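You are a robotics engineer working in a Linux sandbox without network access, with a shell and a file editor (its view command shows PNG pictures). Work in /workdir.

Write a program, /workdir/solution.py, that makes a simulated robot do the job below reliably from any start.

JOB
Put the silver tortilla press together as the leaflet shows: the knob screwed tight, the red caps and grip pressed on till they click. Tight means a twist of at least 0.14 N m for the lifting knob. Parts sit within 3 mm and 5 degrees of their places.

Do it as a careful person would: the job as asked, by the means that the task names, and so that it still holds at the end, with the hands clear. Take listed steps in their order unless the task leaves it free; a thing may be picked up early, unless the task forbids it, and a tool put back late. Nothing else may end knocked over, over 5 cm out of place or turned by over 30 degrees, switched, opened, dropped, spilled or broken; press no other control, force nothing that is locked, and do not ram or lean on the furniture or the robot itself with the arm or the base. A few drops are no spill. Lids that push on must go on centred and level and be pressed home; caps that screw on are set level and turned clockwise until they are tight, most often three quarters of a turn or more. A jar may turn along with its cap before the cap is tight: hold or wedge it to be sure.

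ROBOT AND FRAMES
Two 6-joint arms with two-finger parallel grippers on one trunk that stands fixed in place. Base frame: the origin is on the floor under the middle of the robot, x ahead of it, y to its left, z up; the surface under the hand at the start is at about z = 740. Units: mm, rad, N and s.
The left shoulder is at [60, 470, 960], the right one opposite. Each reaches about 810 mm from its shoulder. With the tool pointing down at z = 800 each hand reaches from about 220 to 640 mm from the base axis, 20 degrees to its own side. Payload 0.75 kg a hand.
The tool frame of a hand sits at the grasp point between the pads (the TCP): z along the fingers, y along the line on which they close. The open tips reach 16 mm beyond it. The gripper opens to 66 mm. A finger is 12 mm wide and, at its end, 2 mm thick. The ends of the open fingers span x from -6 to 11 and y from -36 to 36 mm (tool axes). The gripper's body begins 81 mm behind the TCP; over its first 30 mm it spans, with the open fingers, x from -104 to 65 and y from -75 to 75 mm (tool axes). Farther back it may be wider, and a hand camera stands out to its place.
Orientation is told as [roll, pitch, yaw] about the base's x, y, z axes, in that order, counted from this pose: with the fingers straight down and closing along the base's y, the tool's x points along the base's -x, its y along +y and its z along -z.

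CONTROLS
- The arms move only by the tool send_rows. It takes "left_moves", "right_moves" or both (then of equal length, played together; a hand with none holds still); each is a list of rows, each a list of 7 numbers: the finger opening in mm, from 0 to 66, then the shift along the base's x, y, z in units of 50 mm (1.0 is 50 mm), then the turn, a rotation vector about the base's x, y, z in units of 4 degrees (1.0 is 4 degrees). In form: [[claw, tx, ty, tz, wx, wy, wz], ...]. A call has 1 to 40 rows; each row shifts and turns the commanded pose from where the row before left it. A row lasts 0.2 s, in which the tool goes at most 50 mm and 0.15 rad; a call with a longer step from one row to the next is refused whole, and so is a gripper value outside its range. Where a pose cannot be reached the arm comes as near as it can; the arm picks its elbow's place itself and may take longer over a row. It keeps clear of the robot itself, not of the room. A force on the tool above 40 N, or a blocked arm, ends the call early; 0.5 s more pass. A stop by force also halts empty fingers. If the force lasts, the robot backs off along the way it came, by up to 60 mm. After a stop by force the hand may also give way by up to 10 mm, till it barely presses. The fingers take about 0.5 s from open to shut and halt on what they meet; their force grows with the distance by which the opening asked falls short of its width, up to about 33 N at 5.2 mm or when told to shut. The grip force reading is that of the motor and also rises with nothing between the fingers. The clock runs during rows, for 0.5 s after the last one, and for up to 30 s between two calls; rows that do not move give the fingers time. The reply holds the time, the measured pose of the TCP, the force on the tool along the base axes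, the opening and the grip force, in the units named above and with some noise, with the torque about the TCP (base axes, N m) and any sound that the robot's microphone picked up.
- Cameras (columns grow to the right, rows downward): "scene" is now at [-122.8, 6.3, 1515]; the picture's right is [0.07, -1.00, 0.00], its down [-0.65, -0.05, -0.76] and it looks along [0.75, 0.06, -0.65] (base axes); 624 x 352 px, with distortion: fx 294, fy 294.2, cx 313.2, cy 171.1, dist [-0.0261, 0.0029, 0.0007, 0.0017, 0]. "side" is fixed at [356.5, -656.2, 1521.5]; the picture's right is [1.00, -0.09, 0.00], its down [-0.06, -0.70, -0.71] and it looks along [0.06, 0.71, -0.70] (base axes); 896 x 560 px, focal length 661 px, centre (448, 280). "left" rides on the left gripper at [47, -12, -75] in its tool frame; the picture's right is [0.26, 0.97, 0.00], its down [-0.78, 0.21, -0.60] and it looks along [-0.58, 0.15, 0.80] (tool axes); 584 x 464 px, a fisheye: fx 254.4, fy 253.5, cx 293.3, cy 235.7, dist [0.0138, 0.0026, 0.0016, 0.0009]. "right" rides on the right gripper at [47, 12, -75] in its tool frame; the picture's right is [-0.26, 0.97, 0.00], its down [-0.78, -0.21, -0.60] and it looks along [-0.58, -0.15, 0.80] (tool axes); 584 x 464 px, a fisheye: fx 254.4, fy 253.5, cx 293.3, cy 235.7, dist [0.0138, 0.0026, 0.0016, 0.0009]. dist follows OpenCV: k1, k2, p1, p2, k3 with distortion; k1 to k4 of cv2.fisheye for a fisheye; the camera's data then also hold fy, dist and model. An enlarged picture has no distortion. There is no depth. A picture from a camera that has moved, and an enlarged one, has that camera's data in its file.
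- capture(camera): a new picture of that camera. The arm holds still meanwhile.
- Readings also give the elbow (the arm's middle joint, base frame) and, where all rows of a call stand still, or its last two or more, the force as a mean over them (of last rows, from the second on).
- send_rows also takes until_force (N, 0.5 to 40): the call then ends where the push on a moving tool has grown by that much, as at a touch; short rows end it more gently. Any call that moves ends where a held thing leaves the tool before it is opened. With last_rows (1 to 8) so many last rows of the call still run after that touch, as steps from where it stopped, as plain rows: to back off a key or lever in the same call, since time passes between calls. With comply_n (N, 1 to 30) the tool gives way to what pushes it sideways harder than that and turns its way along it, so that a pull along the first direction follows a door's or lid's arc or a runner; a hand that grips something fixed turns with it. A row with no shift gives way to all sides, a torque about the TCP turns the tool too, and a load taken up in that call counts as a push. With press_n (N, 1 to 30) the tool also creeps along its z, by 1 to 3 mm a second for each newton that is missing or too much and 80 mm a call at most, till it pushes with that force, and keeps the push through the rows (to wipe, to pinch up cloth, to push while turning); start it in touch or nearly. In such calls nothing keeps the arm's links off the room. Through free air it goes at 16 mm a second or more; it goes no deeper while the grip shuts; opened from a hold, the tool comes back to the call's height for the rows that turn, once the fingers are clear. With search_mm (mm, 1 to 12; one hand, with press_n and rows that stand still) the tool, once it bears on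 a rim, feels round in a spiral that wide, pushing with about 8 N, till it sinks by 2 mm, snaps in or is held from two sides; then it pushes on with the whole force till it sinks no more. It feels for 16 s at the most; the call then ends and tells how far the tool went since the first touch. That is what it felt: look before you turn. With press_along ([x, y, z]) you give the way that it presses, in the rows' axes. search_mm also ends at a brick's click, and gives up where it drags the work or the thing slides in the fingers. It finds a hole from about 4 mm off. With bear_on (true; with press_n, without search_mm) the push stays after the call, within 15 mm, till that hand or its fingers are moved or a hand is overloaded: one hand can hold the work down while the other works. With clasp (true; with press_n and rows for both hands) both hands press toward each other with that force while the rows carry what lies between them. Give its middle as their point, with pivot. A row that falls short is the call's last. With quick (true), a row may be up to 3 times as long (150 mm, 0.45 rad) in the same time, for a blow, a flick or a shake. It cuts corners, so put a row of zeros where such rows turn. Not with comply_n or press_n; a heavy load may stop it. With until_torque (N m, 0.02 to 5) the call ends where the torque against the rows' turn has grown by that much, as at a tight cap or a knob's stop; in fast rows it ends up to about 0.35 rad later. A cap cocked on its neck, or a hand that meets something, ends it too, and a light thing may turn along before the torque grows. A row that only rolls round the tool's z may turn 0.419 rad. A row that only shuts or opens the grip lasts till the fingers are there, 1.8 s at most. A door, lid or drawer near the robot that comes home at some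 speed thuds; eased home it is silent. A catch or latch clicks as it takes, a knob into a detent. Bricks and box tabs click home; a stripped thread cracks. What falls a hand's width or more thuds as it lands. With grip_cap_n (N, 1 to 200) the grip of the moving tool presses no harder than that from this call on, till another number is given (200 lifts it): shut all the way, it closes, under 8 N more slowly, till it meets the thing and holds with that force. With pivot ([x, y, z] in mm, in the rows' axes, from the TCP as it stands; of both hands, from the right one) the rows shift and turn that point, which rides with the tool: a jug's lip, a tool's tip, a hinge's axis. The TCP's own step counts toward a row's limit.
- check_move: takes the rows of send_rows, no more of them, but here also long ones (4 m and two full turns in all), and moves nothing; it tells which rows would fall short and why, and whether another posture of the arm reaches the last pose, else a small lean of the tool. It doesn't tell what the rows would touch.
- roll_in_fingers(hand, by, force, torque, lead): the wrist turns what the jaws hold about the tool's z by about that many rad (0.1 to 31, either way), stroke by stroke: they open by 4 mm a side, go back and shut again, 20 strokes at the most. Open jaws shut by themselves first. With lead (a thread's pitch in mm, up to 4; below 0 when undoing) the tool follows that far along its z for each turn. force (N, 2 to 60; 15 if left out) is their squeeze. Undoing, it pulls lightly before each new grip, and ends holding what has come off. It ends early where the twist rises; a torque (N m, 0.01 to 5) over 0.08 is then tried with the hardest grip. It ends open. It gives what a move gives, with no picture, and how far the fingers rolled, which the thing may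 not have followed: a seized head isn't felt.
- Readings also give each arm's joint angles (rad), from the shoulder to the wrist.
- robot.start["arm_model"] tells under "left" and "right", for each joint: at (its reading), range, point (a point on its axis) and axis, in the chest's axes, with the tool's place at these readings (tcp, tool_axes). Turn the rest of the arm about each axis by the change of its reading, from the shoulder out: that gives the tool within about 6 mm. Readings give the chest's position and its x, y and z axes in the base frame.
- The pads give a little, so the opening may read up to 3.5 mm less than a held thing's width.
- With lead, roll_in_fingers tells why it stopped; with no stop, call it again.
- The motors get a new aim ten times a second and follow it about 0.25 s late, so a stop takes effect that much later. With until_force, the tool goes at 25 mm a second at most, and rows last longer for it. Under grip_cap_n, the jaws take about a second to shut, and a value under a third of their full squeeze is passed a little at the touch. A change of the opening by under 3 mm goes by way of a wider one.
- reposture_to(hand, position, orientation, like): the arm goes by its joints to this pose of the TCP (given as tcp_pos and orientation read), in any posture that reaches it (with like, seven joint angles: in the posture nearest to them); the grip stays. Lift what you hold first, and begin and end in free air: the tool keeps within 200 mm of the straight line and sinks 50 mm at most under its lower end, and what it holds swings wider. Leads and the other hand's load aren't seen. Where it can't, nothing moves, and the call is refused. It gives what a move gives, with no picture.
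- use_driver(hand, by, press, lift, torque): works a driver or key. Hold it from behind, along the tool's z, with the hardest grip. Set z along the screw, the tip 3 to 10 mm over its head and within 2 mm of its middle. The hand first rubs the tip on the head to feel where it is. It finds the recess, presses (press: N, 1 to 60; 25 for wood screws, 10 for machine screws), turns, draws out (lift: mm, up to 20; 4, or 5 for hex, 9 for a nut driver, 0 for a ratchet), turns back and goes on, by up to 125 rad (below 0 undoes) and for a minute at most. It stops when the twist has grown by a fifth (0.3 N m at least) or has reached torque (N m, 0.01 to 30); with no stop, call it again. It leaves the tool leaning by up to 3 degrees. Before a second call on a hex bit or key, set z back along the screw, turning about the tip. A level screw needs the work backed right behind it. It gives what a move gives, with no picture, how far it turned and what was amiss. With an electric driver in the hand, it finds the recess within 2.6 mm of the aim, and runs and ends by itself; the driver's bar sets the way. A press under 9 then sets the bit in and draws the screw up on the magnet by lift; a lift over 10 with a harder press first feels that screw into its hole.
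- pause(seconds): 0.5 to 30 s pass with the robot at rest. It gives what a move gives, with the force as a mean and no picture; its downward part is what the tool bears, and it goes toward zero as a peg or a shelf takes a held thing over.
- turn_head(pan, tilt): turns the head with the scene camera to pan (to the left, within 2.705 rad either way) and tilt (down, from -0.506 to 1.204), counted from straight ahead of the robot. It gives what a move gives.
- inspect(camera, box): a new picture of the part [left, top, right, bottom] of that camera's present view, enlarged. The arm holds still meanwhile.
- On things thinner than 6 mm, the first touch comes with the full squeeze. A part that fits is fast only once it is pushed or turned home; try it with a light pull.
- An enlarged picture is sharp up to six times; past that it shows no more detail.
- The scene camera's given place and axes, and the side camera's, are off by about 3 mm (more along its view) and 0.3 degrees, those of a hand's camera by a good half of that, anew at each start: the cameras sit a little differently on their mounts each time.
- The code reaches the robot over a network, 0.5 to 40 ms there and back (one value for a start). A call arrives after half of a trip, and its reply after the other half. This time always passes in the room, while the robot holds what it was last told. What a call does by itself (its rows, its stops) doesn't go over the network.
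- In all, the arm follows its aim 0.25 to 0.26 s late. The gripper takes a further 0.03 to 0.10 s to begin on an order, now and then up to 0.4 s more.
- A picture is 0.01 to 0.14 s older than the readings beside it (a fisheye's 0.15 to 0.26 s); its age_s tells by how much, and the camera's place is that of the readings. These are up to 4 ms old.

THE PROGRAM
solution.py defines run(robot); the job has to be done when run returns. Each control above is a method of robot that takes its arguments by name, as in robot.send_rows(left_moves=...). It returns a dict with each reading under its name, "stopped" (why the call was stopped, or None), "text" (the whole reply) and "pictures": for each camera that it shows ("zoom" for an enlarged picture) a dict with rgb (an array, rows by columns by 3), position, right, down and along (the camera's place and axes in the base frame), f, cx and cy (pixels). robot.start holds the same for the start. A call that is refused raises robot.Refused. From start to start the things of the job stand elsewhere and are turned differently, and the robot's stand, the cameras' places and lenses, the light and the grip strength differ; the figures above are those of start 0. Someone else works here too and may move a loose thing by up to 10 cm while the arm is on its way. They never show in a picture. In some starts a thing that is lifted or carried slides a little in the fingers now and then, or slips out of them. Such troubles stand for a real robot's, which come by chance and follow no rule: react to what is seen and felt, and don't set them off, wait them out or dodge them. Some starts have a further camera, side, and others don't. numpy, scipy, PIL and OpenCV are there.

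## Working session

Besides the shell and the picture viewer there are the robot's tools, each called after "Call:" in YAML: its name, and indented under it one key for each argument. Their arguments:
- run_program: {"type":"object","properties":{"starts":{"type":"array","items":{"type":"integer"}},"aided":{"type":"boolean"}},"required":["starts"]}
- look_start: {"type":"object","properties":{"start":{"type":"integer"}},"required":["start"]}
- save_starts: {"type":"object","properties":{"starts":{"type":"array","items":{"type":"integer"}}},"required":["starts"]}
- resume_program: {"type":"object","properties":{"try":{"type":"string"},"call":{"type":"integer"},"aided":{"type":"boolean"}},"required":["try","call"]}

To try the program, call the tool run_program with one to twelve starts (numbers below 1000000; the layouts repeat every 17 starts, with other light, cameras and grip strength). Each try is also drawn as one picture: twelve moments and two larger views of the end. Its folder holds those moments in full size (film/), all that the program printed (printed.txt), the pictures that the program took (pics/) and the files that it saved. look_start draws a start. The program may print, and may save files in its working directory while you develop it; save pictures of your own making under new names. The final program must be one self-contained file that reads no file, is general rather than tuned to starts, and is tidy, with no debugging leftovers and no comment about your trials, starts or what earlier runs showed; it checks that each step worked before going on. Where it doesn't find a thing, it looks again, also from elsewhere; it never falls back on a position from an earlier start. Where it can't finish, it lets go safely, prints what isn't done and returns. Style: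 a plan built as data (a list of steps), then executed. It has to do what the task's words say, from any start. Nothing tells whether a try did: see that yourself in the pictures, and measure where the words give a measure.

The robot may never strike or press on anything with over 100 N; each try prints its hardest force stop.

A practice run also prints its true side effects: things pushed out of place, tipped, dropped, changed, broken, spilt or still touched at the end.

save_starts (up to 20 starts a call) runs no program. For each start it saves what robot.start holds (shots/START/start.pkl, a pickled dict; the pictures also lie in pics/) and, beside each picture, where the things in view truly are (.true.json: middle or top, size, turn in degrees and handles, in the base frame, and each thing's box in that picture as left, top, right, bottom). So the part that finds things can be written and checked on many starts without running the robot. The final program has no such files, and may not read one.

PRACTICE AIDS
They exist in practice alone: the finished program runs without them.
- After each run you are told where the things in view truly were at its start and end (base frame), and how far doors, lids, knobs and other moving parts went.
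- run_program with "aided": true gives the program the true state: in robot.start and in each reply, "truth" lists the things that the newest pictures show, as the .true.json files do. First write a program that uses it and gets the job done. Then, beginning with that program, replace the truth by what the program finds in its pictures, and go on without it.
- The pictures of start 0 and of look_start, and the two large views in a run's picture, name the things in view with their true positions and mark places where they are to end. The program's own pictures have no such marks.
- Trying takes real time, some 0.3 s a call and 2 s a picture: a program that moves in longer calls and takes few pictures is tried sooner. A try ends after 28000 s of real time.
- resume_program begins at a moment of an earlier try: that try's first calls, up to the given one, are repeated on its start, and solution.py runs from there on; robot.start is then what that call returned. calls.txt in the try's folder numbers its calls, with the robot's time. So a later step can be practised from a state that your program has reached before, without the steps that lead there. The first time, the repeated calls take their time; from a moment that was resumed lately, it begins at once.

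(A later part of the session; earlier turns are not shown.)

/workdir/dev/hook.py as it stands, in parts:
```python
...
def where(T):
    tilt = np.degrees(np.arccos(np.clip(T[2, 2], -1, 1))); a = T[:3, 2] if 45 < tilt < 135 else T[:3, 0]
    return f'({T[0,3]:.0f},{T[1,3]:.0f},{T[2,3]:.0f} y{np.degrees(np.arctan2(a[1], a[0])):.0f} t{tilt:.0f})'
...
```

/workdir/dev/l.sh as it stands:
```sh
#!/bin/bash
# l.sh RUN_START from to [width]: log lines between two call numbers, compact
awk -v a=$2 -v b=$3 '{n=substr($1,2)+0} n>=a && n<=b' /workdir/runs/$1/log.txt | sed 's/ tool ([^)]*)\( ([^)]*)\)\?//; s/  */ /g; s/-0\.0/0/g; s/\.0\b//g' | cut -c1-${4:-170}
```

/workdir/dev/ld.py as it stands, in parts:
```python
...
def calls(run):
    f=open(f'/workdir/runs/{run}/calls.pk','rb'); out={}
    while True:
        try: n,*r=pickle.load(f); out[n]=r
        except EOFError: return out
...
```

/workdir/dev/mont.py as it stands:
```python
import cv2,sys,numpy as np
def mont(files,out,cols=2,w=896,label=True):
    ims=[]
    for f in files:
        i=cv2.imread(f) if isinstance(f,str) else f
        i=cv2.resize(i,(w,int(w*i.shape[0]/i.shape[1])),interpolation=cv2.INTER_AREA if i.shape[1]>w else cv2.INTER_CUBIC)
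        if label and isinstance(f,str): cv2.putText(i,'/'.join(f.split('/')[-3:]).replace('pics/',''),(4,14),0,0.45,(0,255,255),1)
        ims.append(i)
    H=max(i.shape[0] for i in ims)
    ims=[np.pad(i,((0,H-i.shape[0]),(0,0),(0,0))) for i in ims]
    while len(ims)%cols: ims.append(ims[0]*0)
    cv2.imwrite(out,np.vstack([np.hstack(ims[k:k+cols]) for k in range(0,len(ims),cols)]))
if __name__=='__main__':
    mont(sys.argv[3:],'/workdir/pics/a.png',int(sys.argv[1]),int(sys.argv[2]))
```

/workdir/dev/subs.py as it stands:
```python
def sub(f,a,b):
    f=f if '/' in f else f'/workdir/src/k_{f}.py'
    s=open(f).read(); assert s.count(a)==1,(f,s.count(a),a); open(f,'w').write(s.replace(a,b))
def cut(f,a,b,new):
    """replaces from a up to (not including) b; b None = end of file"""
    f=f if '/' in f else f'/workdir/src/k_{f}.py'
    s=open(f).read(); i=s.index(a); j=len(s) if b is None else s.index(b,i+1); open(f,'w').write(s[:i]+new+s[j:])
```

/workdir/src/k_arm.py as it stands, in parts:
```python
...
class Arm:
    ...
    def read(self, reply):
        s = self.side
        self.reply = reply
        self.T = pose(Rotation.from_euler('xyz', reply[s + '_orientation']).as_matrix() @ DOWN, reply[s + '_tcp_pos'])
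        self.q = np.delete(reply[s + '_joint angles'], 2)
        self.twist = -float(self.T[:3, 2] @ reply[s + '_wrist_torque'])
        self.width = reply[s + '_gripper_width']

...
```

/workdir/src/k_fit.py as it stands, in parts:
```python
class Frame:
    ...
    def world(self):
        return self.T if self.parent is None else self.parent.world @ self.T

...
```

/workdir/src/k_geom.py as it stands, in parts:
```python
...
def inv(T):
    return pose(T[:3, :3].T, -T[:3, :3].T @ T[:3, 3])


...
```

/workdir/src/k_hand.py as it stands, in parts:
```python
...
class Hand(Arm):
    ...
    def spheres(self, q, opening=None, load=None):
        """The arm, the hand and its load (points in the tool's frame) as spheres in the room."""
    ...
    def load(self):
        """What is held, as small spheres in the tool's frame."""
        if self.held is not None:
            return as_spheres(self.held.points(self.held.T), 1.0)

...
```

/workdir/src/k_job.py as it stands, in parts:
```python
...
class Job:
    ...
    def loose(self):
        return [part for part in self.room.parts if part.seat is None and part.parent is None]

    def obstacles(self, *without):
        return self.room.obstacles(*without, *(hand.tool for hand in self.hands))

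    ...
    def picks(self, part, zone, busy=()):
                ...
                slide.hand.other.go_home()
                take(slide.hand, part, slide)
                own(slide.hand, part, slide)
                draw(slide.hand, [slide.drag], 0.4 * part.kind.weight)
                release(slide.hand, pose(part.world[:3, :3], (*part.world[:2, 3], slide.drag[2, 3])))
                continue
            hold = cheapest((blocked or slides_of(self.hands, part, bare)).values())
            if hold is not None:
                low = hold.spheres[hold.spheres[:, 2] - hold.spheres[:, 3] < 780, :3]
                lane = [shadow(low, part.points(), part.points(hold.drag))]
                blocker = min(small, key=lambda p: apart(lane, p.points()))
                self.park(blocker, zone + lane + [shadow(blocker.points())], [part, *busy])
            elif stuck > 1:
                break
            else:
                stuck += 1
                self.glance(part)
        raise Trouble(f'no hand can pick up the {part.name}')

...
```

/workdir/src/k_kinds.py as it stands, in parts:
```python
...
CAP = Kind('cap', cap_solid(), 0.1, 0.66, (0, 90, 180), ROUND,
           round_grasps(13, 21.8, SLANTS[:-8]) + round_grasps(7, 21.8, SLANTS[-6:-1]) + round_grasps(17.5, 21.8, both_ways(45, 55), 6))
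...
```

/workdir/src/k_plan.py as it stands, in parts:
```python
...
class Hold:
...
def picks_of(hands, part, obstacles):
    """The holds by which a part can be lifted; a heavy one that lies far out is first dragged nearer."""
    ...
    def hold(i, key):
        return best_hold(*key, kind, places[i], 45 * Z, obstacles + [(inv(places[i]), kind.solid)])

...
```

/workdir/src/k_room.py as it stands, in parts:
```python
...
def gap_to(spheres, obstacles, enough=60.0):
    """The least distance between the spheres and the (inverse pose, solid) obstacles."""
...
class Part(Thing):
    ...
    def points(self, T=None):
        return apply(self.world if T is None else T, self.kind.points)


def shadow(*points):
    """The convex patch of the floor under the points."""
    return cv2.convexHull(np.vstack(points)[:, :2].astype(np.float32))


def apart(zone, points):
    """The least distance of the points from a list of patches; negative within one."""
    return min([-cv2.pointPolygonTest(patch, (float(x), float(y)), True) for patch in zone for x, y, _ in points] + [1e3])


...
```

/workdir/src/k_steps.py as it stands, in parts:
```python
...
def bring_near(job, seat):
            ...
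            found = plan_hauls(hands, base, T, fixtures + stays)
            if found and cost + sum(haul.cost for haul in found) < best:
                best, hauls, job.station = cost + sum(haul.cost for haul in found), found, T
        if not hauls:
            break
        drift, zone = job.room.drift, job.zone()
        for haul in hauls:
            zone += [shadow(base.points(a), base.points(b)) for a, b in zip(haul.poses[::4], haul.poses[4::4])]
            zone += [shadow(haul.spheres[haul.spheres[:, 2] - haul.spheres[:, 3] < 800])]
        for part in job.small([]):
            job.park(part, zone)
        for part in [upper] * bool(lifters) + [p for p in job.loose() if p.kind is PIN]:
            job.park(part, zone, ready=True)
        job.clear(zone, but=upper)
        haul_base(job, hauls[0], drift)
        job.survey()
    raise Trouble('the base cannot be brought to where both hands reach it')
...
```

```bash
cd /workdir; python3 - <<'E'
exec(open('/workdir/dev/subs.py').read())
sub('steps',"zone += [shadow(haul.spheres[haul.spheres[:, 2] - haul.spheres[:, 3] < 800])]","zone += [shadow(below(haul.spheres, 800))]")
sub('job','''                low = hold.spheres[hold.spheres[:, 2] - hold.spheres[:, 3] < 780, :3]
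                lane = [shadow(low, part.points(), part.points(hold.drag))]
''','''                lane = [shadow(below(hold.spheres, 780), part.points(), part.points(hold.drag))]
''')
sub('room','''def apart(zone''','''def below(spheres, height):
    """The middles of the spheres that reach below a height, or else of the lowest ones."""
    bottoms = spheres[:, 2] - spheres[:, 3]
    return spheres[bottoms < max(height, bottoms.min() + 10), :3]


def apart(zone''')
E
for s in 35 49 43; do echo == $s; grep -E 'take|put|draw|haul|TROUBLE|STEP|stopped: s' runs/044_start$s/log.txt | cut -c1-90 | sed 's/ [0-9]*\/[0-9]*\]//; s/  */ /g' | head -42 | tr '\n' ';'; echo; done
```

```text
== 35
[4 STEP 0 set the base where both hands reach it;[28 take left grip (367,171,740 y3 t0) s-48 c0.4;[41 put (308,250,752 y60 t90);[51 take left knob (385,42,740 y7 t0) s0 c0.4;[63 put (451,240,752 y-60 t0);[75 take right cap (385,-119,740 y8 t0) s48 c1.0;[88 put (356,-247,751 y120 t90);[98 take right upper plate (565,-55,752 y-90 t0) s40 c2.6;[108 draw to (436,-65,752 y-65 t0);[109 drawn (435,-65,752 y-66 t1);[114 put (301,-18,740 y30 t0);[125 take right upper plate (303,-16,740 y30 t1) s0 c1.5;[133 draw to (289,-42,740 y30 t1);[134 drawn (287,-43,739 y30 t1);[138 put (300,-337,740 y30 t0);[148 take right pin (504,-188,752 y-2 t0) s-60 c0.4;[161 put (255,21,744 y-30 t83);[172 take left pin (255,22,745 y-34 t85) s90 c0.4;[186 put (431,362,756 y90 t83);[198 take right pin (447,-190,752 y-6 t0) s75 c1.9;[213 put (291,-100,744 y90 t83);[224 take left pin (291,-99,743 y90 t83) s60 c0.5;[237 put (272,304,744 y60 t83);[247 haul e-1 raised False w389 to (614,143,0 y-90 t0);[247 take left base (573,156,752 y-90 t0) s58 c0.5;[266 hauled (618,135,752 y-90 t0);[279 haul e-1 raised False w593 to (365,-56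,0 y-90 t0);[279 take left base (619,134,752 y-90 t0) s0 c0.6;[299 hauled (359,-62,746 y-91 t6);[312 STEP 1 lay the lower plate on the base;[312 take left lower plate (642,354,752 y4 t0) s0 c0.5;[350 STEP 2 lay the upper plate between the low ears;[351 take right upper plate (306,-340,738 y31 t1) s15 c0.4;[354 TROUBLE the upper plate is not where it should be @ lay_plate bring fetch p;[380 take right upper plate (336,-420,739 y30 t1) s-30 c0.4;[391 put (291,-341,740 y0 t0);[401 take right upper plate (292,-341,739 y0 t2) s15 c1.1;[446 STEP 3 push a pin through the hinge;[447 take left pin (277,297,743 y56 t82) s-75 c0.6;[490 STEP 4 press a cap on the hinge pin;[491 take right cap (540,-269,740 y5 t0) s-40 c2.2;[502 ! send_rows stopped: stopped in row 2 (right hand): the force on the tool;
== 49
[4 STEP 0 set the base where both hands reach it;[28 take left grip (387,264,740 y-2 t0) s0 c0.3;[40 put (364,307,740 y-30 t0);[50 take left knob (360,-149,740 y-8 t0) s-40 c1.0;[63 put (296,222,740 y-60 t0);[76 take right cap (425,-86,752 y2 t0) s0 c0.3;[91 put (354,-178,740 y45 t0);[103 take right upper plate (571,-57,752 y-90 t1) s40 c2.8;[114 draw to (401,-69,752 y-90 t1);[115 drawn (405,-66,755 y-88 t1);[119 put (292,-297,740 y180 t0);[129 take right pin (511,-193,752 y-8 t0) s-60 c0.5;[144 put (262,21,744 y-30 t83);[155 take left pin (262,21,743 y-31 t84) s90 c0.4;[166 TROUBLE the pin is no longer in the fingers @ bring_near park hop pick look;[167 ! send_rows stopped: stopped in row 1 (left hand): the held thing left the;[183 take left pin (276,30,743 y-40 t83) s90 c0.3;[201 put (286,121,744 y30 t83);[213 take right cap (355,-180,739 y45 t0) s20 c0.4;[229 put (556,-123,752 y30 t0);[240 take right pin (452,-197,752 y-13 t1) s75 c1.9;[255 put (297,-102,744 y90 t83);[267 take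 left pin (298,-102,745 y89 t85) s-75 c0.4;[286 put (443,437,756 y-90 t83);[297 haul e-1 raised False w699 to (365,-56,0 y-90 t0);[297 take left base (578,155,752 y-90 t1) s0 c0.3;[316 hauled (352,-63,746 y-91 t6);[329 STEP 1 lay the lower plate on the base;[329 take left lower plate (672,447,753 y-90 t1) s-15 c0.6;[373 STEP 2 lay the upper plate between the low ears;[374 take right upper plate (281,-296,739 y176 t1) s15 c0.5;[438 STEP 3 push a pin through the hinge;[439 take left pin (459,432,755 y-91 t83) s-75 c0.5;[539 TROUBLE the left hand cannot follow a straight way @ slip_in insert thrust ;[541 put (438,278,756 y-90 t83);[571 take left pin (285,123,744 y23 t83) s-75 c0.4;[626 STEP 4 press a cap on the hinge pin;[627 take right cap (551,-123,751 y30 t1) s40 c1.1;[644 take left pin (457,-110,800 y85 t91) s-75 c0.4;[694 STEP 5 set the knob on its stud;[695 take left knob (305,224,739 y-70 t1) s0 c0.3;[736 STEP 6 screw the knob tight;
== 43
[4 STEP 0 set the base where both hands reach it;[29 take left grip (371,126,740 y2 t0) s0 c0.3;[41 put (356,362,740 y-15 t0);[56 take right cap (378,-37,740 y9 t0) s0 c0.3;[69 put (277,-157,740 y30 t0);[79 take right upper plate (572,-8,752 y-90 t1) s50 c1.4;[90 draw to (463,-21,752 y-65 t1);[91 drawn (462,-22,749 y-66 t1);[96 take right upper plate (462,-23,751 y-65 t1) s30 c2.5;[107 draw to (394,-39,751 y-40 t1);[108 drawn (393,-39,751 y-40 t1);[112 put (288,-272,740 y30 t0);[120 ! send_rows stopped: stopped in row 5 (right hand): the force on the tool ;[120 TROUBLE the right hand fell short (stopped in row 5 (right hand): the force ;[120 put (317,-254,740 y-90 t0);[131 ! send_rows stopped: stopped in row 3 (right hand): the force on the tool ;[131 put (317,-254,740 y-90 t0);[143 ! send_rows stopped: stopped in row 4 (right hand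): the force on the tool ;[143 put (317,-254,740 y-90 t0);[155 ! send_rows stopped: stopped in row 4 (right hand): the force on the tool ;[156 ! send_rows stopped: stopped in row 3 (right hand): the force on the tool ;[180 take left knob (324,-62,767 y5 t180) s-135 c1.2;[199 put (294,172,755 y90 t90);[210 take right cap (277,-156,740 y30 t0) s0 c0.3;[224 put (476,-233,740 y60 t0);[234 take right cap (398,-184,740 y13 t1) s40 c0.8;[246 put (556,-33,752 y0 t0);[258 take right pin (513,-141,752 y8 t0) s-60 c0.4;[270 put (296,87,744 y-90 t83);[281 take left pin (297,88,744 y-90 t84) s75 c0.3;[295 put (238,228,744 y30 t83);[305 haul e-1 raised False w729 to (365,-18,0 y-90 t0);[305 take left base (574,212,753 y-90 t1) s-15 c0.3;[318 ! send_rows stopped: stopped in row 4 (left hand): the held thing left th;[318 TROUBLE the left hand fell short (stopped in row 4 (left hand): the held th;[345 haul e1 raised True w71 to (424,112,0 y-42 t0);[345 take left base (403,102,747 y-33 t7) s30 c0.4;[368 hauled (417,104,749 y-43 t4);[381 haul e1 raised False w395 to (365,1,0 y-90 t0);[381 take left base (417,104,752 y-42 t9) s30 c0.4;[401 hauled (361,1,746 y-90 t6);[414 STEP 1 lay the lower plate on the base;
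```

View /workdir/runs/044_start35/film.png

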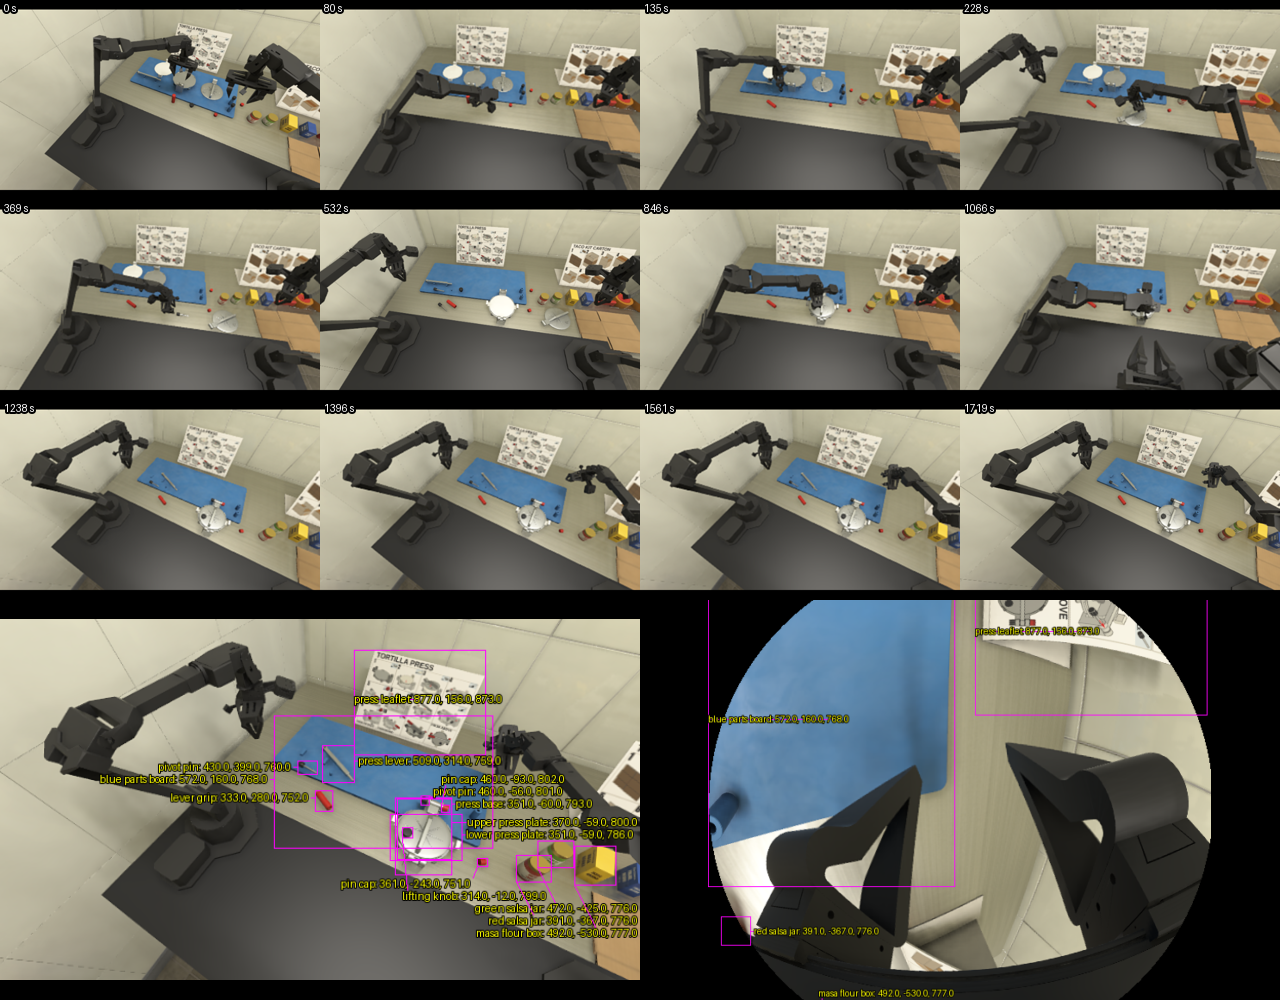

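```bash
cd /workdir; python3 - <<'E'
import json,glob
seen={}
for f in glob.glob('shots/1/pics/*.true.json'):
    d=json.load(open(f)); d=d if isinstance(d,list) else d.get('things',d)
    for t in d: seen[t['name']]=t
for k,t in seen.items():
    if 'jar' in k or 'box' in k or 'kit' in k or 'cap' in k: print({a:b for a,b in t.items() if a!='box'})
E
dev/l.sh 044_start35 491 503 230; dev/l.sh 044_start35 715 815 330
```

```text
{'name': 'pin cap', 'centre': [541.0, -270.0, 749.0], 'size': [22.0, 22.0, 18.0], 'yaw': -171.0, 'tilt': 0, 'foot_top_z': [740.0, 758.0]}
{'name': 'red salsa jar', 'centre': [452.0, -335.0, 776.0], 'size': [54.0, 54.0, 72.0], 'yaw': -100.0, 'tilt': 0, 'foot_top_z': [740.0, 812.0]}
{'name': 'green salsa jar', 'centre': [472.0, -425.0, 776.0], 'size': [54.0, 54.0, 72.0], 'yaw': -98.0, 'tilt': 0, 'foot_top_z': [740.0, 812.0]}
[491 695/1677] take right cap (540,-269,740 y5 t0) s-40 c2.2
[495 705/1687] look r 32 ok cap:0.82/58 (-13.2 -0.3 3.2) 
[498 708/1691] look r 3 ok cap:0.86/58 (0.1 4.1 1.2) 
[502 712/1696] ! send_rows stopped: stopped in row 2 (right hand): the force on the tool passed its limit at 41 N (the readings are from after the stop); the commanded pose is now the measured one heard: None 
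[503 712/1697] TROUBLE the right fingers shut to 0 mm, not 22 @ press_on bring fetch pick take pinch
[718 1041/2161] look l 32 ok lever:0.67/138 (-1.5 -3.4 2.9) 
[721 1044/2164] look l 3 ok lever:0.62/127 (0.1 -0.4 -1.7) 
[723 1046/2166] pinched w13.3 off (0.2 -0.5 -0.4 -0.1 -0.4 -0.7)
[726 1049/2171] look l 3 ok lever:0.62/106 (1.4 -0.3 1.7) slip(-0.2 -0.9 -1.6 -0.7 3.4 -0.3)
[728 1066/2210] ! send_rows stopped: None heard: None OOR
[729 1067/2211] TROUBLE the right hand fell short (out of reach) @ lay_lever bring come_in call_other watch go travel carry_out
[730 1072/2217] put (540,402,763 y150 t1)
[733 1077/2225] look l 3 ok lever:0.63/103 (0.6 -0.2 1.5) slip(-0.6 -1.1 -1.9 0.2 5.2 -0.8)
[740 1085/2238] look l 32 FAIL lever:0.34/205 (0 0 0) 
[807 1238/2643] survey base(358,-59,746 y-90 t6) lever(740,-211,763 y-2 t1) pin(430,358,754 y87 t82) grip(310,244,752 y61 t90) cap(368,-251,749 y119 t91) drift (5.5 -3.3 0)
[811 1244/2650] look r 32 FAIL lever:0.11/224 (0 0 0) 
[811 1244/2650] TROUBLE the lever is not where it should be @ lay_lever bring fetch picks glance look
```

```bash
cd /workdir; python3 dev/mont.py 2 1300 runs/044_start35/ov/0733.jpg runs/044_start35/ov/0740.jpg runs/044_start35/ov/0495.jpg runs/044_start35/ov/0498.jpg; cat > /tmp/a.py <<'E'
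exec(open('/workdir/dev/ld.py').read())
np.set_printoptions(precision=1,suppress=True,linewidth=200)
def show(run,a,b):
    c=calls(run); print(run)
    for n in range(a,b):
        name,k,r=c[n]
        for s in ('left','right'):
          if s+'_tcp_pos' in r and (s+'_moves' in k or k.get('hand')==s):
            rows=np.array(k.get(s+'_moves',[[0]*7]))
            print(n,s[0],name[:5],len(rows),round(rows[-1,0]),(rows[:,1:4].sum(0)*50).round(1),'pos',np.array(r[s+'_tcp_pos']),'F',np.array(r[s+'_contact_force']),'w',r[s+'_gripper_width'],(np.array(r[s+'_orientation'])*57.3).round(), r['stopped'] and r['stopped'][:40] or '')
    return c
if __name__=='__main__':
    c=show(sys.argv[1],int(sys.argv[2]),int(sys.argv[3]))
    for n in sys.argv[4:]: print(c[int(n)][2]['text'][:500])
E
cp /tmp/a.py dev/show.py; python3 dev/show.py 044_start35 492 506; python3 dev/show.py 044_start35 727 741 728
```

```text
044_start35
492 r send_ 34 44 [ -13.2 -132.5  -51.5] pos [ 503.1 -262.   822.1] F [ 0.2 -0.1  2.7] w 43.8 [  2.  41. 172.] 
493 r send_ 2 44 [-1.7 -3.3 -4. ] pos [ 500.7 -262.5  818.8] F [-0.2  1.5  2.1] w 43.8 [  2.  40. 173.] 
496 r send_ 5 44 [ 13.2  -0.8 -48.2] pos [ 511. -266.  768.] F [-2.  -0.6  2.2] w 43.8 [  1.  41. 172.] 
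499 r send_ 4 44 [ 13.8  -5.5 -17.5] pos [ 529.4 -266.9  764.2] F [-5.8 -0.4 17. ] w 43.8 [  1.  42. 174.] 
500 r send_ 2 44 [ -7.9  -6.7 -14.2] pos [ 529.2 -267.1  763. ] F [-4.8  0.4 27.7] w 43.8 [  1.  41. 174.] 
501 r send_ 2 44 [ -4.5  -3.9 -11. ] pos [ 530.1 -266.9  763.4] F [-6.2  2.9 35.7] w 43.8 [  1.  42. 173.] 
502 r send_ 2 44 [ -5.8  -4.6 -11.2] pos [ 529.8 -267.6  764.5] F [-2.9 -0.8  2.6] w 43.8 [  2.  42. 174.] stopped in row 2 (right hand): the force
503 r send_ 1 0 [0. 0. 0.] pos [ 530.2 -267.5  764.9] F [-0.8 -0.5  3.4] w 0.0 [  1.  42. 174.] 
504 r send_ 2 0 [ -9.4  -8.8 -24.4] pos [ 531.2 -267.8  764.4] F [-1.2  2.  22.1] w 0.0 [  0.  42. 172.] 
505 r send_ 1 36 [0. 0. 0.] pos [ 531.3 -268.   764.4] F [-1.6  1.9 23.1] w 36.0 [  0.  42. 172.] 
044_start35
727 l send_ 17 0 [-238.4 -539.3   41.7] pos [263.3 -51.  876.4] F [-2.   8.3 -1.8] w 13.3 [ -0. -22.   1.] 
728 r send_ 34 44 [-164.   445.3 -109.2] pos [ -27.4  -42.5 1153.6] F [ 3.9 -5.5 -2. ] w 44.4 [-64.  63. 122.] 
729 r repos 1 0 [0 0 0] pos [ -28.   -41.8 1151.5] F [ 1.2 -1.5  0.8] w 44.4 [-63.  63. 122.] 
730 r send_ 21 44 [ 295.3 -409.2 -108.4] pos [ 267.9 -450.8 1041.2] F [3.9 1.6 2.7] w 44.4 [-0. -0. 52.] 
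731 l send_ 18 0 [261.  429.8 -67.3] pos [523.9 373.2 815.7] F [2.2 0.3 0.2] w 13.3 [  -2.  -15. -118.] 
734 l send_ 4 0 [  0.6  -1.  -35.5] pos [524.6 372.  780.3] F [ 2.1 -0.2  1. ] w 13.3 [  -0.  -19. -119.] 
735 l send_ 5 0 [ -0.5   0.3 -17.9] pos [527.2 371.7 776.1] F [-5.   2.  18.7] w 13.3 [   1.  -19. -119.] 
736 l send_ 2 0 [ 7.3 -1.5 23.7] pos [528.5 371.2 776. ] F [ 5.  -0.2  0.9] w 13.3 [   1.  -19. -119.] 
737 l send_ 1 28 [0. 0. 0.] pos [528.2 371.1 776.2] F [-3.  -0.3 -0.2] w 28.3 [   1.  -19. -119.] 
738 l send_ 3 28 [ 9.5 14.1 53.6] pos [533.4 384.3 816.2] F [-1.4 -0.3 -1.8] w 28.3 [   1.  -19. -120.] 
clock: 1066.0
left_tcp_pos: [263.2, -53.3, 876.4]
left_orientation: [-0.009, -0.382, 0.019]
left_contact_force: [-0.6, 4.0, -0.7]
left_wrist_torque: [0.06, 0.11, 0.03]
left_gripper_width: 13.3
left_gripper_force: 33.2
left_joint angles: [1.33, 0.752, 0.0, 1.077, -0.393, 1.241, 1.461]
left_elbow: [119.0, 229.0, 1137.7]
right_tcp_pos: [-27.4, -42.5, 1153.6]
right_orientation: [-1.114, 1.093, 2.124]
right_contact_force: [3.9, -5.5, -2.0]
right_wrist_torque: [0.05, 0.08, 0.18]
right_gripper_width: 4
```

View /workdir/pics/a.png

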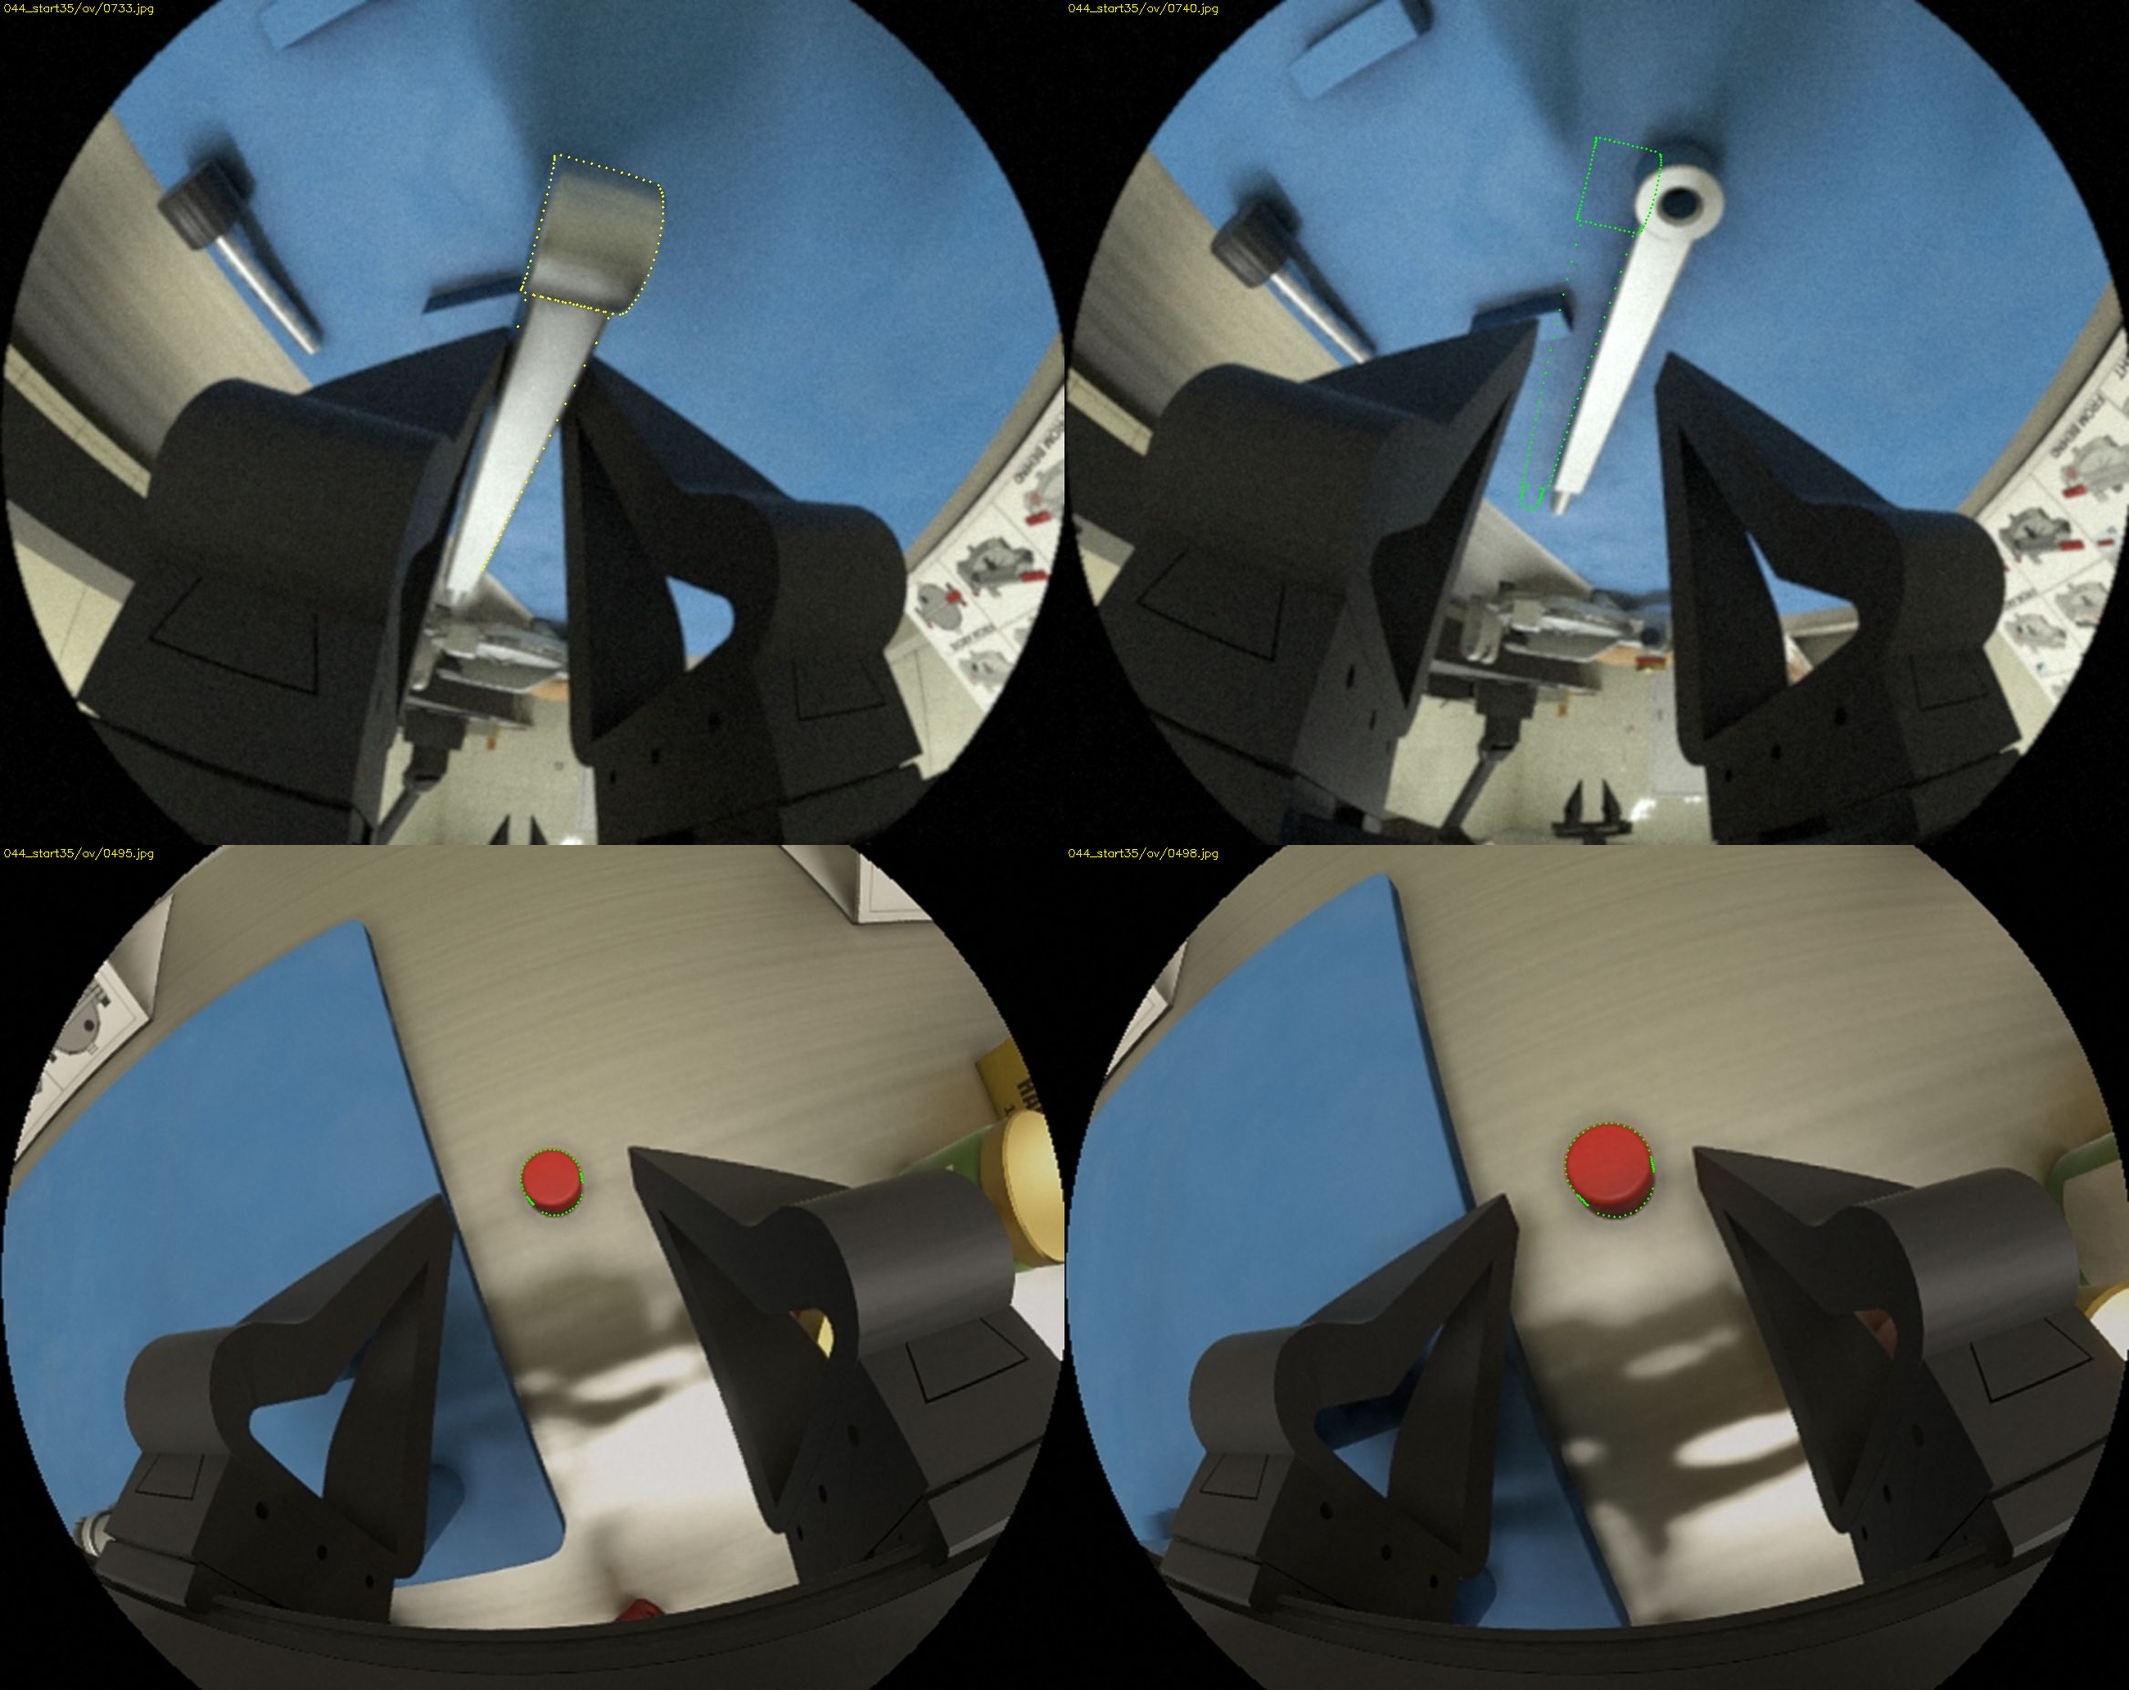

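```bash
cd /workdir; cat > /tmp/a.py <<'E'
exec(open('/workdir/dev/ld.py').read())
job=load('044_start35',490); room=job.room
print(where(room.board.T), room.drift)
cap=[p for p in job.loose() if p.kind is CAP and p.T[0,3]>500][0]
for t in room.fixed: print(t.name, t.solid.low, t.solid.high, t.world[:3,3])
f=picks_of(job.hands,cap,job.obstacles())
jars=[t for t in room.fixed if t.name=='jars'][0]
for (h,g),v in f.items():
    T=cap.world@v.T
    print(h.side,g.slant,round(v.cost,1),T[:3,3],T[:3,2],gap_to(v.spheres,[(inv(jars.world),jars.solid)]))
E
python3 /tmp/a.py; cat src/k_solid.py | sed -n 1,161p
```

```text
(572,160,-0 y-0 t0) [ 4.8 -3.5  0. ]
table [    0. -1500.   600.] [1200. 1500.  740.] [0. 0. 0.]
platform [-400. -900.  600.] [186. 900. 840.] [0. 0. 0.]
board [-165. -390.  740.] [165. 390. 752.] [571.7 159.5  -0. ]
sockets [-135.5 -360.4  752. ] [-54.5 165.9 796. ] [571.7 159.5  -0. ]
rests [-90.  262.5 740. ] [-60.  262.5 762. ] [571.7 159.5  -0. ]
leaflet [ 180. -205.  740.] [ 375.  205. 1040.] [571.7 159.5  -0. ]
wall [-800.  585.    0.] [ 600.  900. 2000.] [571.7 159.5  -0. ]
back wall [  380. -2000.     0.] [ 900.  900. 2000.] [571.7 159.5  -0. ]
jars [-165.  -540.5  740. ] [ -55.  -540.5  825. ] [571.7 159.5  -0. ]
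boxes [ -400. -1200.   740.] [ 200. -615.  900.] [571.7 159.5  -0. ]
right 0 0.3 [ 540.5 -268.7  764. ] [-0. -0. -1.] 9.089110801680931
right 20 0.3 [ 536.8 -268.4  763.6] [ 0.3 -0.1 -0.9] -3.8377890636537586
right -20 0.4 [ 539.4 -264.5  763.1] [ 0.  -0.3 -0.9] 60.0
right 40 3.9 [ 533.4 -267.8  761.9] [ 0.6 -0.1 -0.8] -27.240460275750024
right -40 2.2 [ 532.4 -267.7  761. ] [ 0.6 -0.1 -0.8] -21.718815867574108
right -45 8.9 [ 531.6 -269.7  764.8] [ 0.7  0.1 -0.7] -30.331820721500947
def across(a):
    u = unit(np.cross(a, X if abs(a[0]) < 0.8 else Y))
    return u, np.cross(a, u)


class Solid:
    """A part as a union of convex hulls and turned pieces, with the edges that a camera sees of it."""

    def __init__(self, step, tone='any'):
        self.step, self.tone = step, tone
        self.hulls, self.rods, self.cones, self.rows = [], [], [], []

    def _edge(self, p, t, n1, n2, fillet, inner):
        """inner: weight of the edge where it is not on the outline."""
        tail = np.tile([fillet, inner], (len(p), 1))
        self.rows.append(np.hstack([p] + [np.broadcast_to(a, p.shape) for a in (t, n1, n2)] + [tail]))

    def hull(self, points, fillet=0.0, inner=1.0):
        h = ConvexHull(points)
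        eq = h.equations
        self.hulls.append(eq[np.sort(np.unique(eq.round(3) + 0.0, axis=0, return_index=True)[1])])
        seen = {}
        for i, around in enumerate(h.neighbors):
            for j in around:
                if eq[i, :3] @ eq[j, :3] < 0.995:
                    pair = sorted((eq[i, :3], eq[j, :3]), key=lambda n: n @ (1.0, 0.37, 0.11))
                    seen[tuple(sorted(set(h.simplices[i]) & set(h.simplices[j])))] = pair
        for (a, b), (n1, n2) in sorted(seen.items()):
            a, b = h.points[a], h.points[b]
            n = int(norm(b - a) / self.step + 0.63)
            if n:
                self._edge(a + np.outer((np.arange(n) + 0.5) / n, b - a), unit(b - a), n1, n2, fillet, inner)
        return self

    def box(self, xs, ys, zs, fillet=0.0, inner=1.0, T=np.eye(4)):
        return self.hull(apply(T, [(x, y, z) for x in xs for y in ys for z in zs]), fillet, inner)

    def prism(self, xs, outline, fillet=0.0, inner=1.0, T=np.eye(4)):
        return self.hull(apply(T, [(x, y, z) for x in xs for y, z in outline]), fillet, inner)

    def _circle(self, axis, r):
        u, v = across(axis)
        n = max(14, int(2 * np.pi * r / self.step + 0.37))
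        a = (np.arange(n)[:, None] + 0.31) * 2 * np.pi / n
        return np.cos(a) * u + np.sin(a) * v, np.cos(a) * v - np.sin(a) * u

    def turned(self, origin, axis, profile):
        """profile: (height, radius, fillet, inner) of each corner, in rising height."""
        origin = np.array(origin, float)
        line = [(profile[0][0], 0.0)] + [c[:2] for c in profile] + [(profile[-1][0], 0.0)]
        normals = [unit([a[1] - b[1], b[0] - a[0]]) for a, b in zip(line, line[1:])]
        for i, (h, r, fillet, inner) in enumerate(profile):
            out, along = self._circle(axis, r)
            n1, n2 = (n[0] * axis + n[1] * out for n in normals[i:i + 2])
            self._edge(origin + h * axis + r * out, along, n1, n2, fillet, inner)
        for a, b in zip(profile, profile[1:]):
            if b[0] > a[0]:
                self.rods.append([*origin, *axis, a[0], b[0], min(a[1], b[1]) - 0.25 * max(a[2], b[2])])
                self.cones.append((origin, axis, a, b, self.step))
        return self

    def rod(self, origin, axis, heights, r, fillet=0.0, inner=1.0):
        return self.turned(origin, axis, [(h, r, fillet, inner) for h in heights])

    def ring(self, centre, normal, r, inner=1.0):
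        """A circle drawn on a face, such as the mouth of a hole."""
        out, along = self._circle(normal, r)
        self._edge(centre + r * out, along, normal, normal, 0.0, inner)
        return self

    def crease(self, a, b, normal):
        """A straight line where two pieces meet in a hollow."""
        self._edge(np.linspace(a, b, int(norm(b - a) / self.step) + 1), unit(b - a), normal, normal, 0.0, 1.0)
        return self

    def done(self):
        """Packs the pieces and drops the edges that are buried or lie flush in the union."""
        most = max([len(h) for h in self.hulls] + [1])
        self.planes = np.array([np.vstack([h] + [h[:1]] * (most - len(h))) for h in self.hulls]).reshape(-1, most, 4)
        self.rods = np.array(self.rods).reshape(-1, 9)
        self.every = rows = np.vstack(self.rows)
        p, t, n1, n2 = (rows[:, i:i + 3] for i in (0, 3, 6, 9))
        mark = (n1 * n2).sum(1) > 0.9999
        probes = [p + 0.4 * n + 1.2 * np.cross(n, t) * np.sign((np.cross(n, t) * m).sum(1))[:, None]
                  for n, m in ((n1, n2), (n2, n1))]
        flush = np.any([self.depth(q - 0.8 * n) > 0 for q, n in zip(probes, (n1, n2))], 0)
        buried = self.depth(p + 0.5 * unit(n1 + n2)) > 0
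        self.keep = ~buried & (mark | ~flush)
        self.edges = rows[self.keep]
        self.low, self.high = p.min(0), p.max(0)
        self.centre = (self.low + self.high) / 2
        self.radius = np.linalg.norm(p - self.centre, axis=1).max()
        return self

    def _radial(self, p):
        d = p[:, None] - self.rods[:, :3]
        h = (d * self.rods[:, 3:6]).sum(-1)
        return h, d - h[..., None] * self.rods[:, 3:6]

    def depth(self, p):
        """How deep the points lie in the part; outside, minus about their distance from it."""
        inside = [-(np.einsum('hkc,nc->nhk', self.planes[..., :3], p) + self.planes[..., 3]).max(-1)]
        h, out = self._radial(p)
        inside.append(np.minimum(np.minimum(h - self.rods[:, 6], self.rods[:, 7] - h),
                                 self.rods[:, 8] - np.linalg.norm(out, axis=-1)))
        return np.hstack(inside).max(1)

    def hides(self, p, eye, shrink=0.45):
        """Whether the part lies between each point and the eye."""
        hidden = np.zeros(len(p), bool)
        if len(self.planes):
            flat = self.planes.reshape(-1, 4)
            a = (p @ flat[:, :3].T + flat[:, 3] + shrink).reshape(len(p), *self.planes.shape[:2])
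            b = self.planes[..., :3] @ eye + self.planes[..., 3] + shrink
            t = a / (a - b + 1e-9)
            enter = np.where(a > 0, np.where(b > 0, 2.0, t), 0.0).max(-1)
            leave = np.where((a <= 0) & (b > 0), t, 1.0).min(-1)
            hidden |= (enter < leave).any(1)
        if len(self.rods):
            h, out = self._radial(p)
            h1, out1 = self._radial(eye[None])
            d = out1 - out
            a, b = (d * d).sum(-1) + 1e-9, (d * out).sum(-1)
            root = b * b - a * ((out * out).sum(-1) - (self.rods[:, 8] - shrink) ** 2)
            span = np.sqrt(np.maximum(root, 0))
            t0, t1 = ((self.rods[:, k] + s - h) / (h1 - h + 1e-9) for k, s in ((6, shrink), (7, -shrink)))
            enter = np.maximum(np.maximum((-b - span) / a, np.minimum(t0, t1)), 0)
            leave = np.minimum(np.minimum((-b + span) / a, np.maximum(t0, t1)), 1)
            hidden |= (enter < leave).any(1)
        return hidden

    def outline(self, eye):
        """Edge points as seen from the eye, with tangents, weights and, on the outline, outward normals."""
        e = self.edges
        p, t, n1, n2, fillet = e[:, :3], e[:, 3:6], e[:, 6:9], e[:, 9:12], e[:, 12:13]
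        look = unit(eye - p)
        f1, f2 = (n1 * look).sum(1), (n2 * look).sum(1)
        rim = (f1 * f2 < 0)[:, None]
        side = unit(np.cross(t, look))
        side *= np.sign((side * (n1 + n2)).sum(1))[:, None]
        core = p - fillet * (n1 + n2) / (1.0 + (n1 * n2).sum(1))[:, None]
        found = [np.hstack([core + fillet * np.where(rim, side, unit(n1 + n2)), t, side * rim,
                            np.where(rim, 1.0, e[:, 13:]) * (np.maximum(f1, f2) > 0.08)[:, None]])]
        for origin, axis, a, b, step in self.cones:
            n = int((b[0] - a[0] - a[2] - b[2]) / step + 0.63)
            if n < 1:
                continue
            d = eye - origin
            flat = d - (d @ axis) * axis
            slope = (b[1] - a[1]) / (b[0] - a[0])
            c = (a[1] + slope * (d @ axis - a[0])) / (norm(flat) + 1e-9)
            h = a[0] + a[2] + (np.arange(n)[:, None] + 0.5) / n * (b[0] - a[0] - a[2] - b[2])
            u = unit(flat)
            w = vec(axis[1] * u[2] - axis[2] * u[1], axis[2] * u[0] - axis[0] * u[2], axis[0] * u[1] - axis[1] * u[0])
            for sign in (1, -1):
                out = c * u + sign * np.sqrt(max(1 - c * c, 0)) * w
                row = np.empty((n, 10))
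                row[:, :3] = origin + h * axis + (a[1] + slope * (h - a[0])) * out
                row[:, 3:] = [*unit(axis + slope * out), *unit(out - slope * axis), abs(c) < 0.97]
                found.append(row)
        return np.vstack(found)
```

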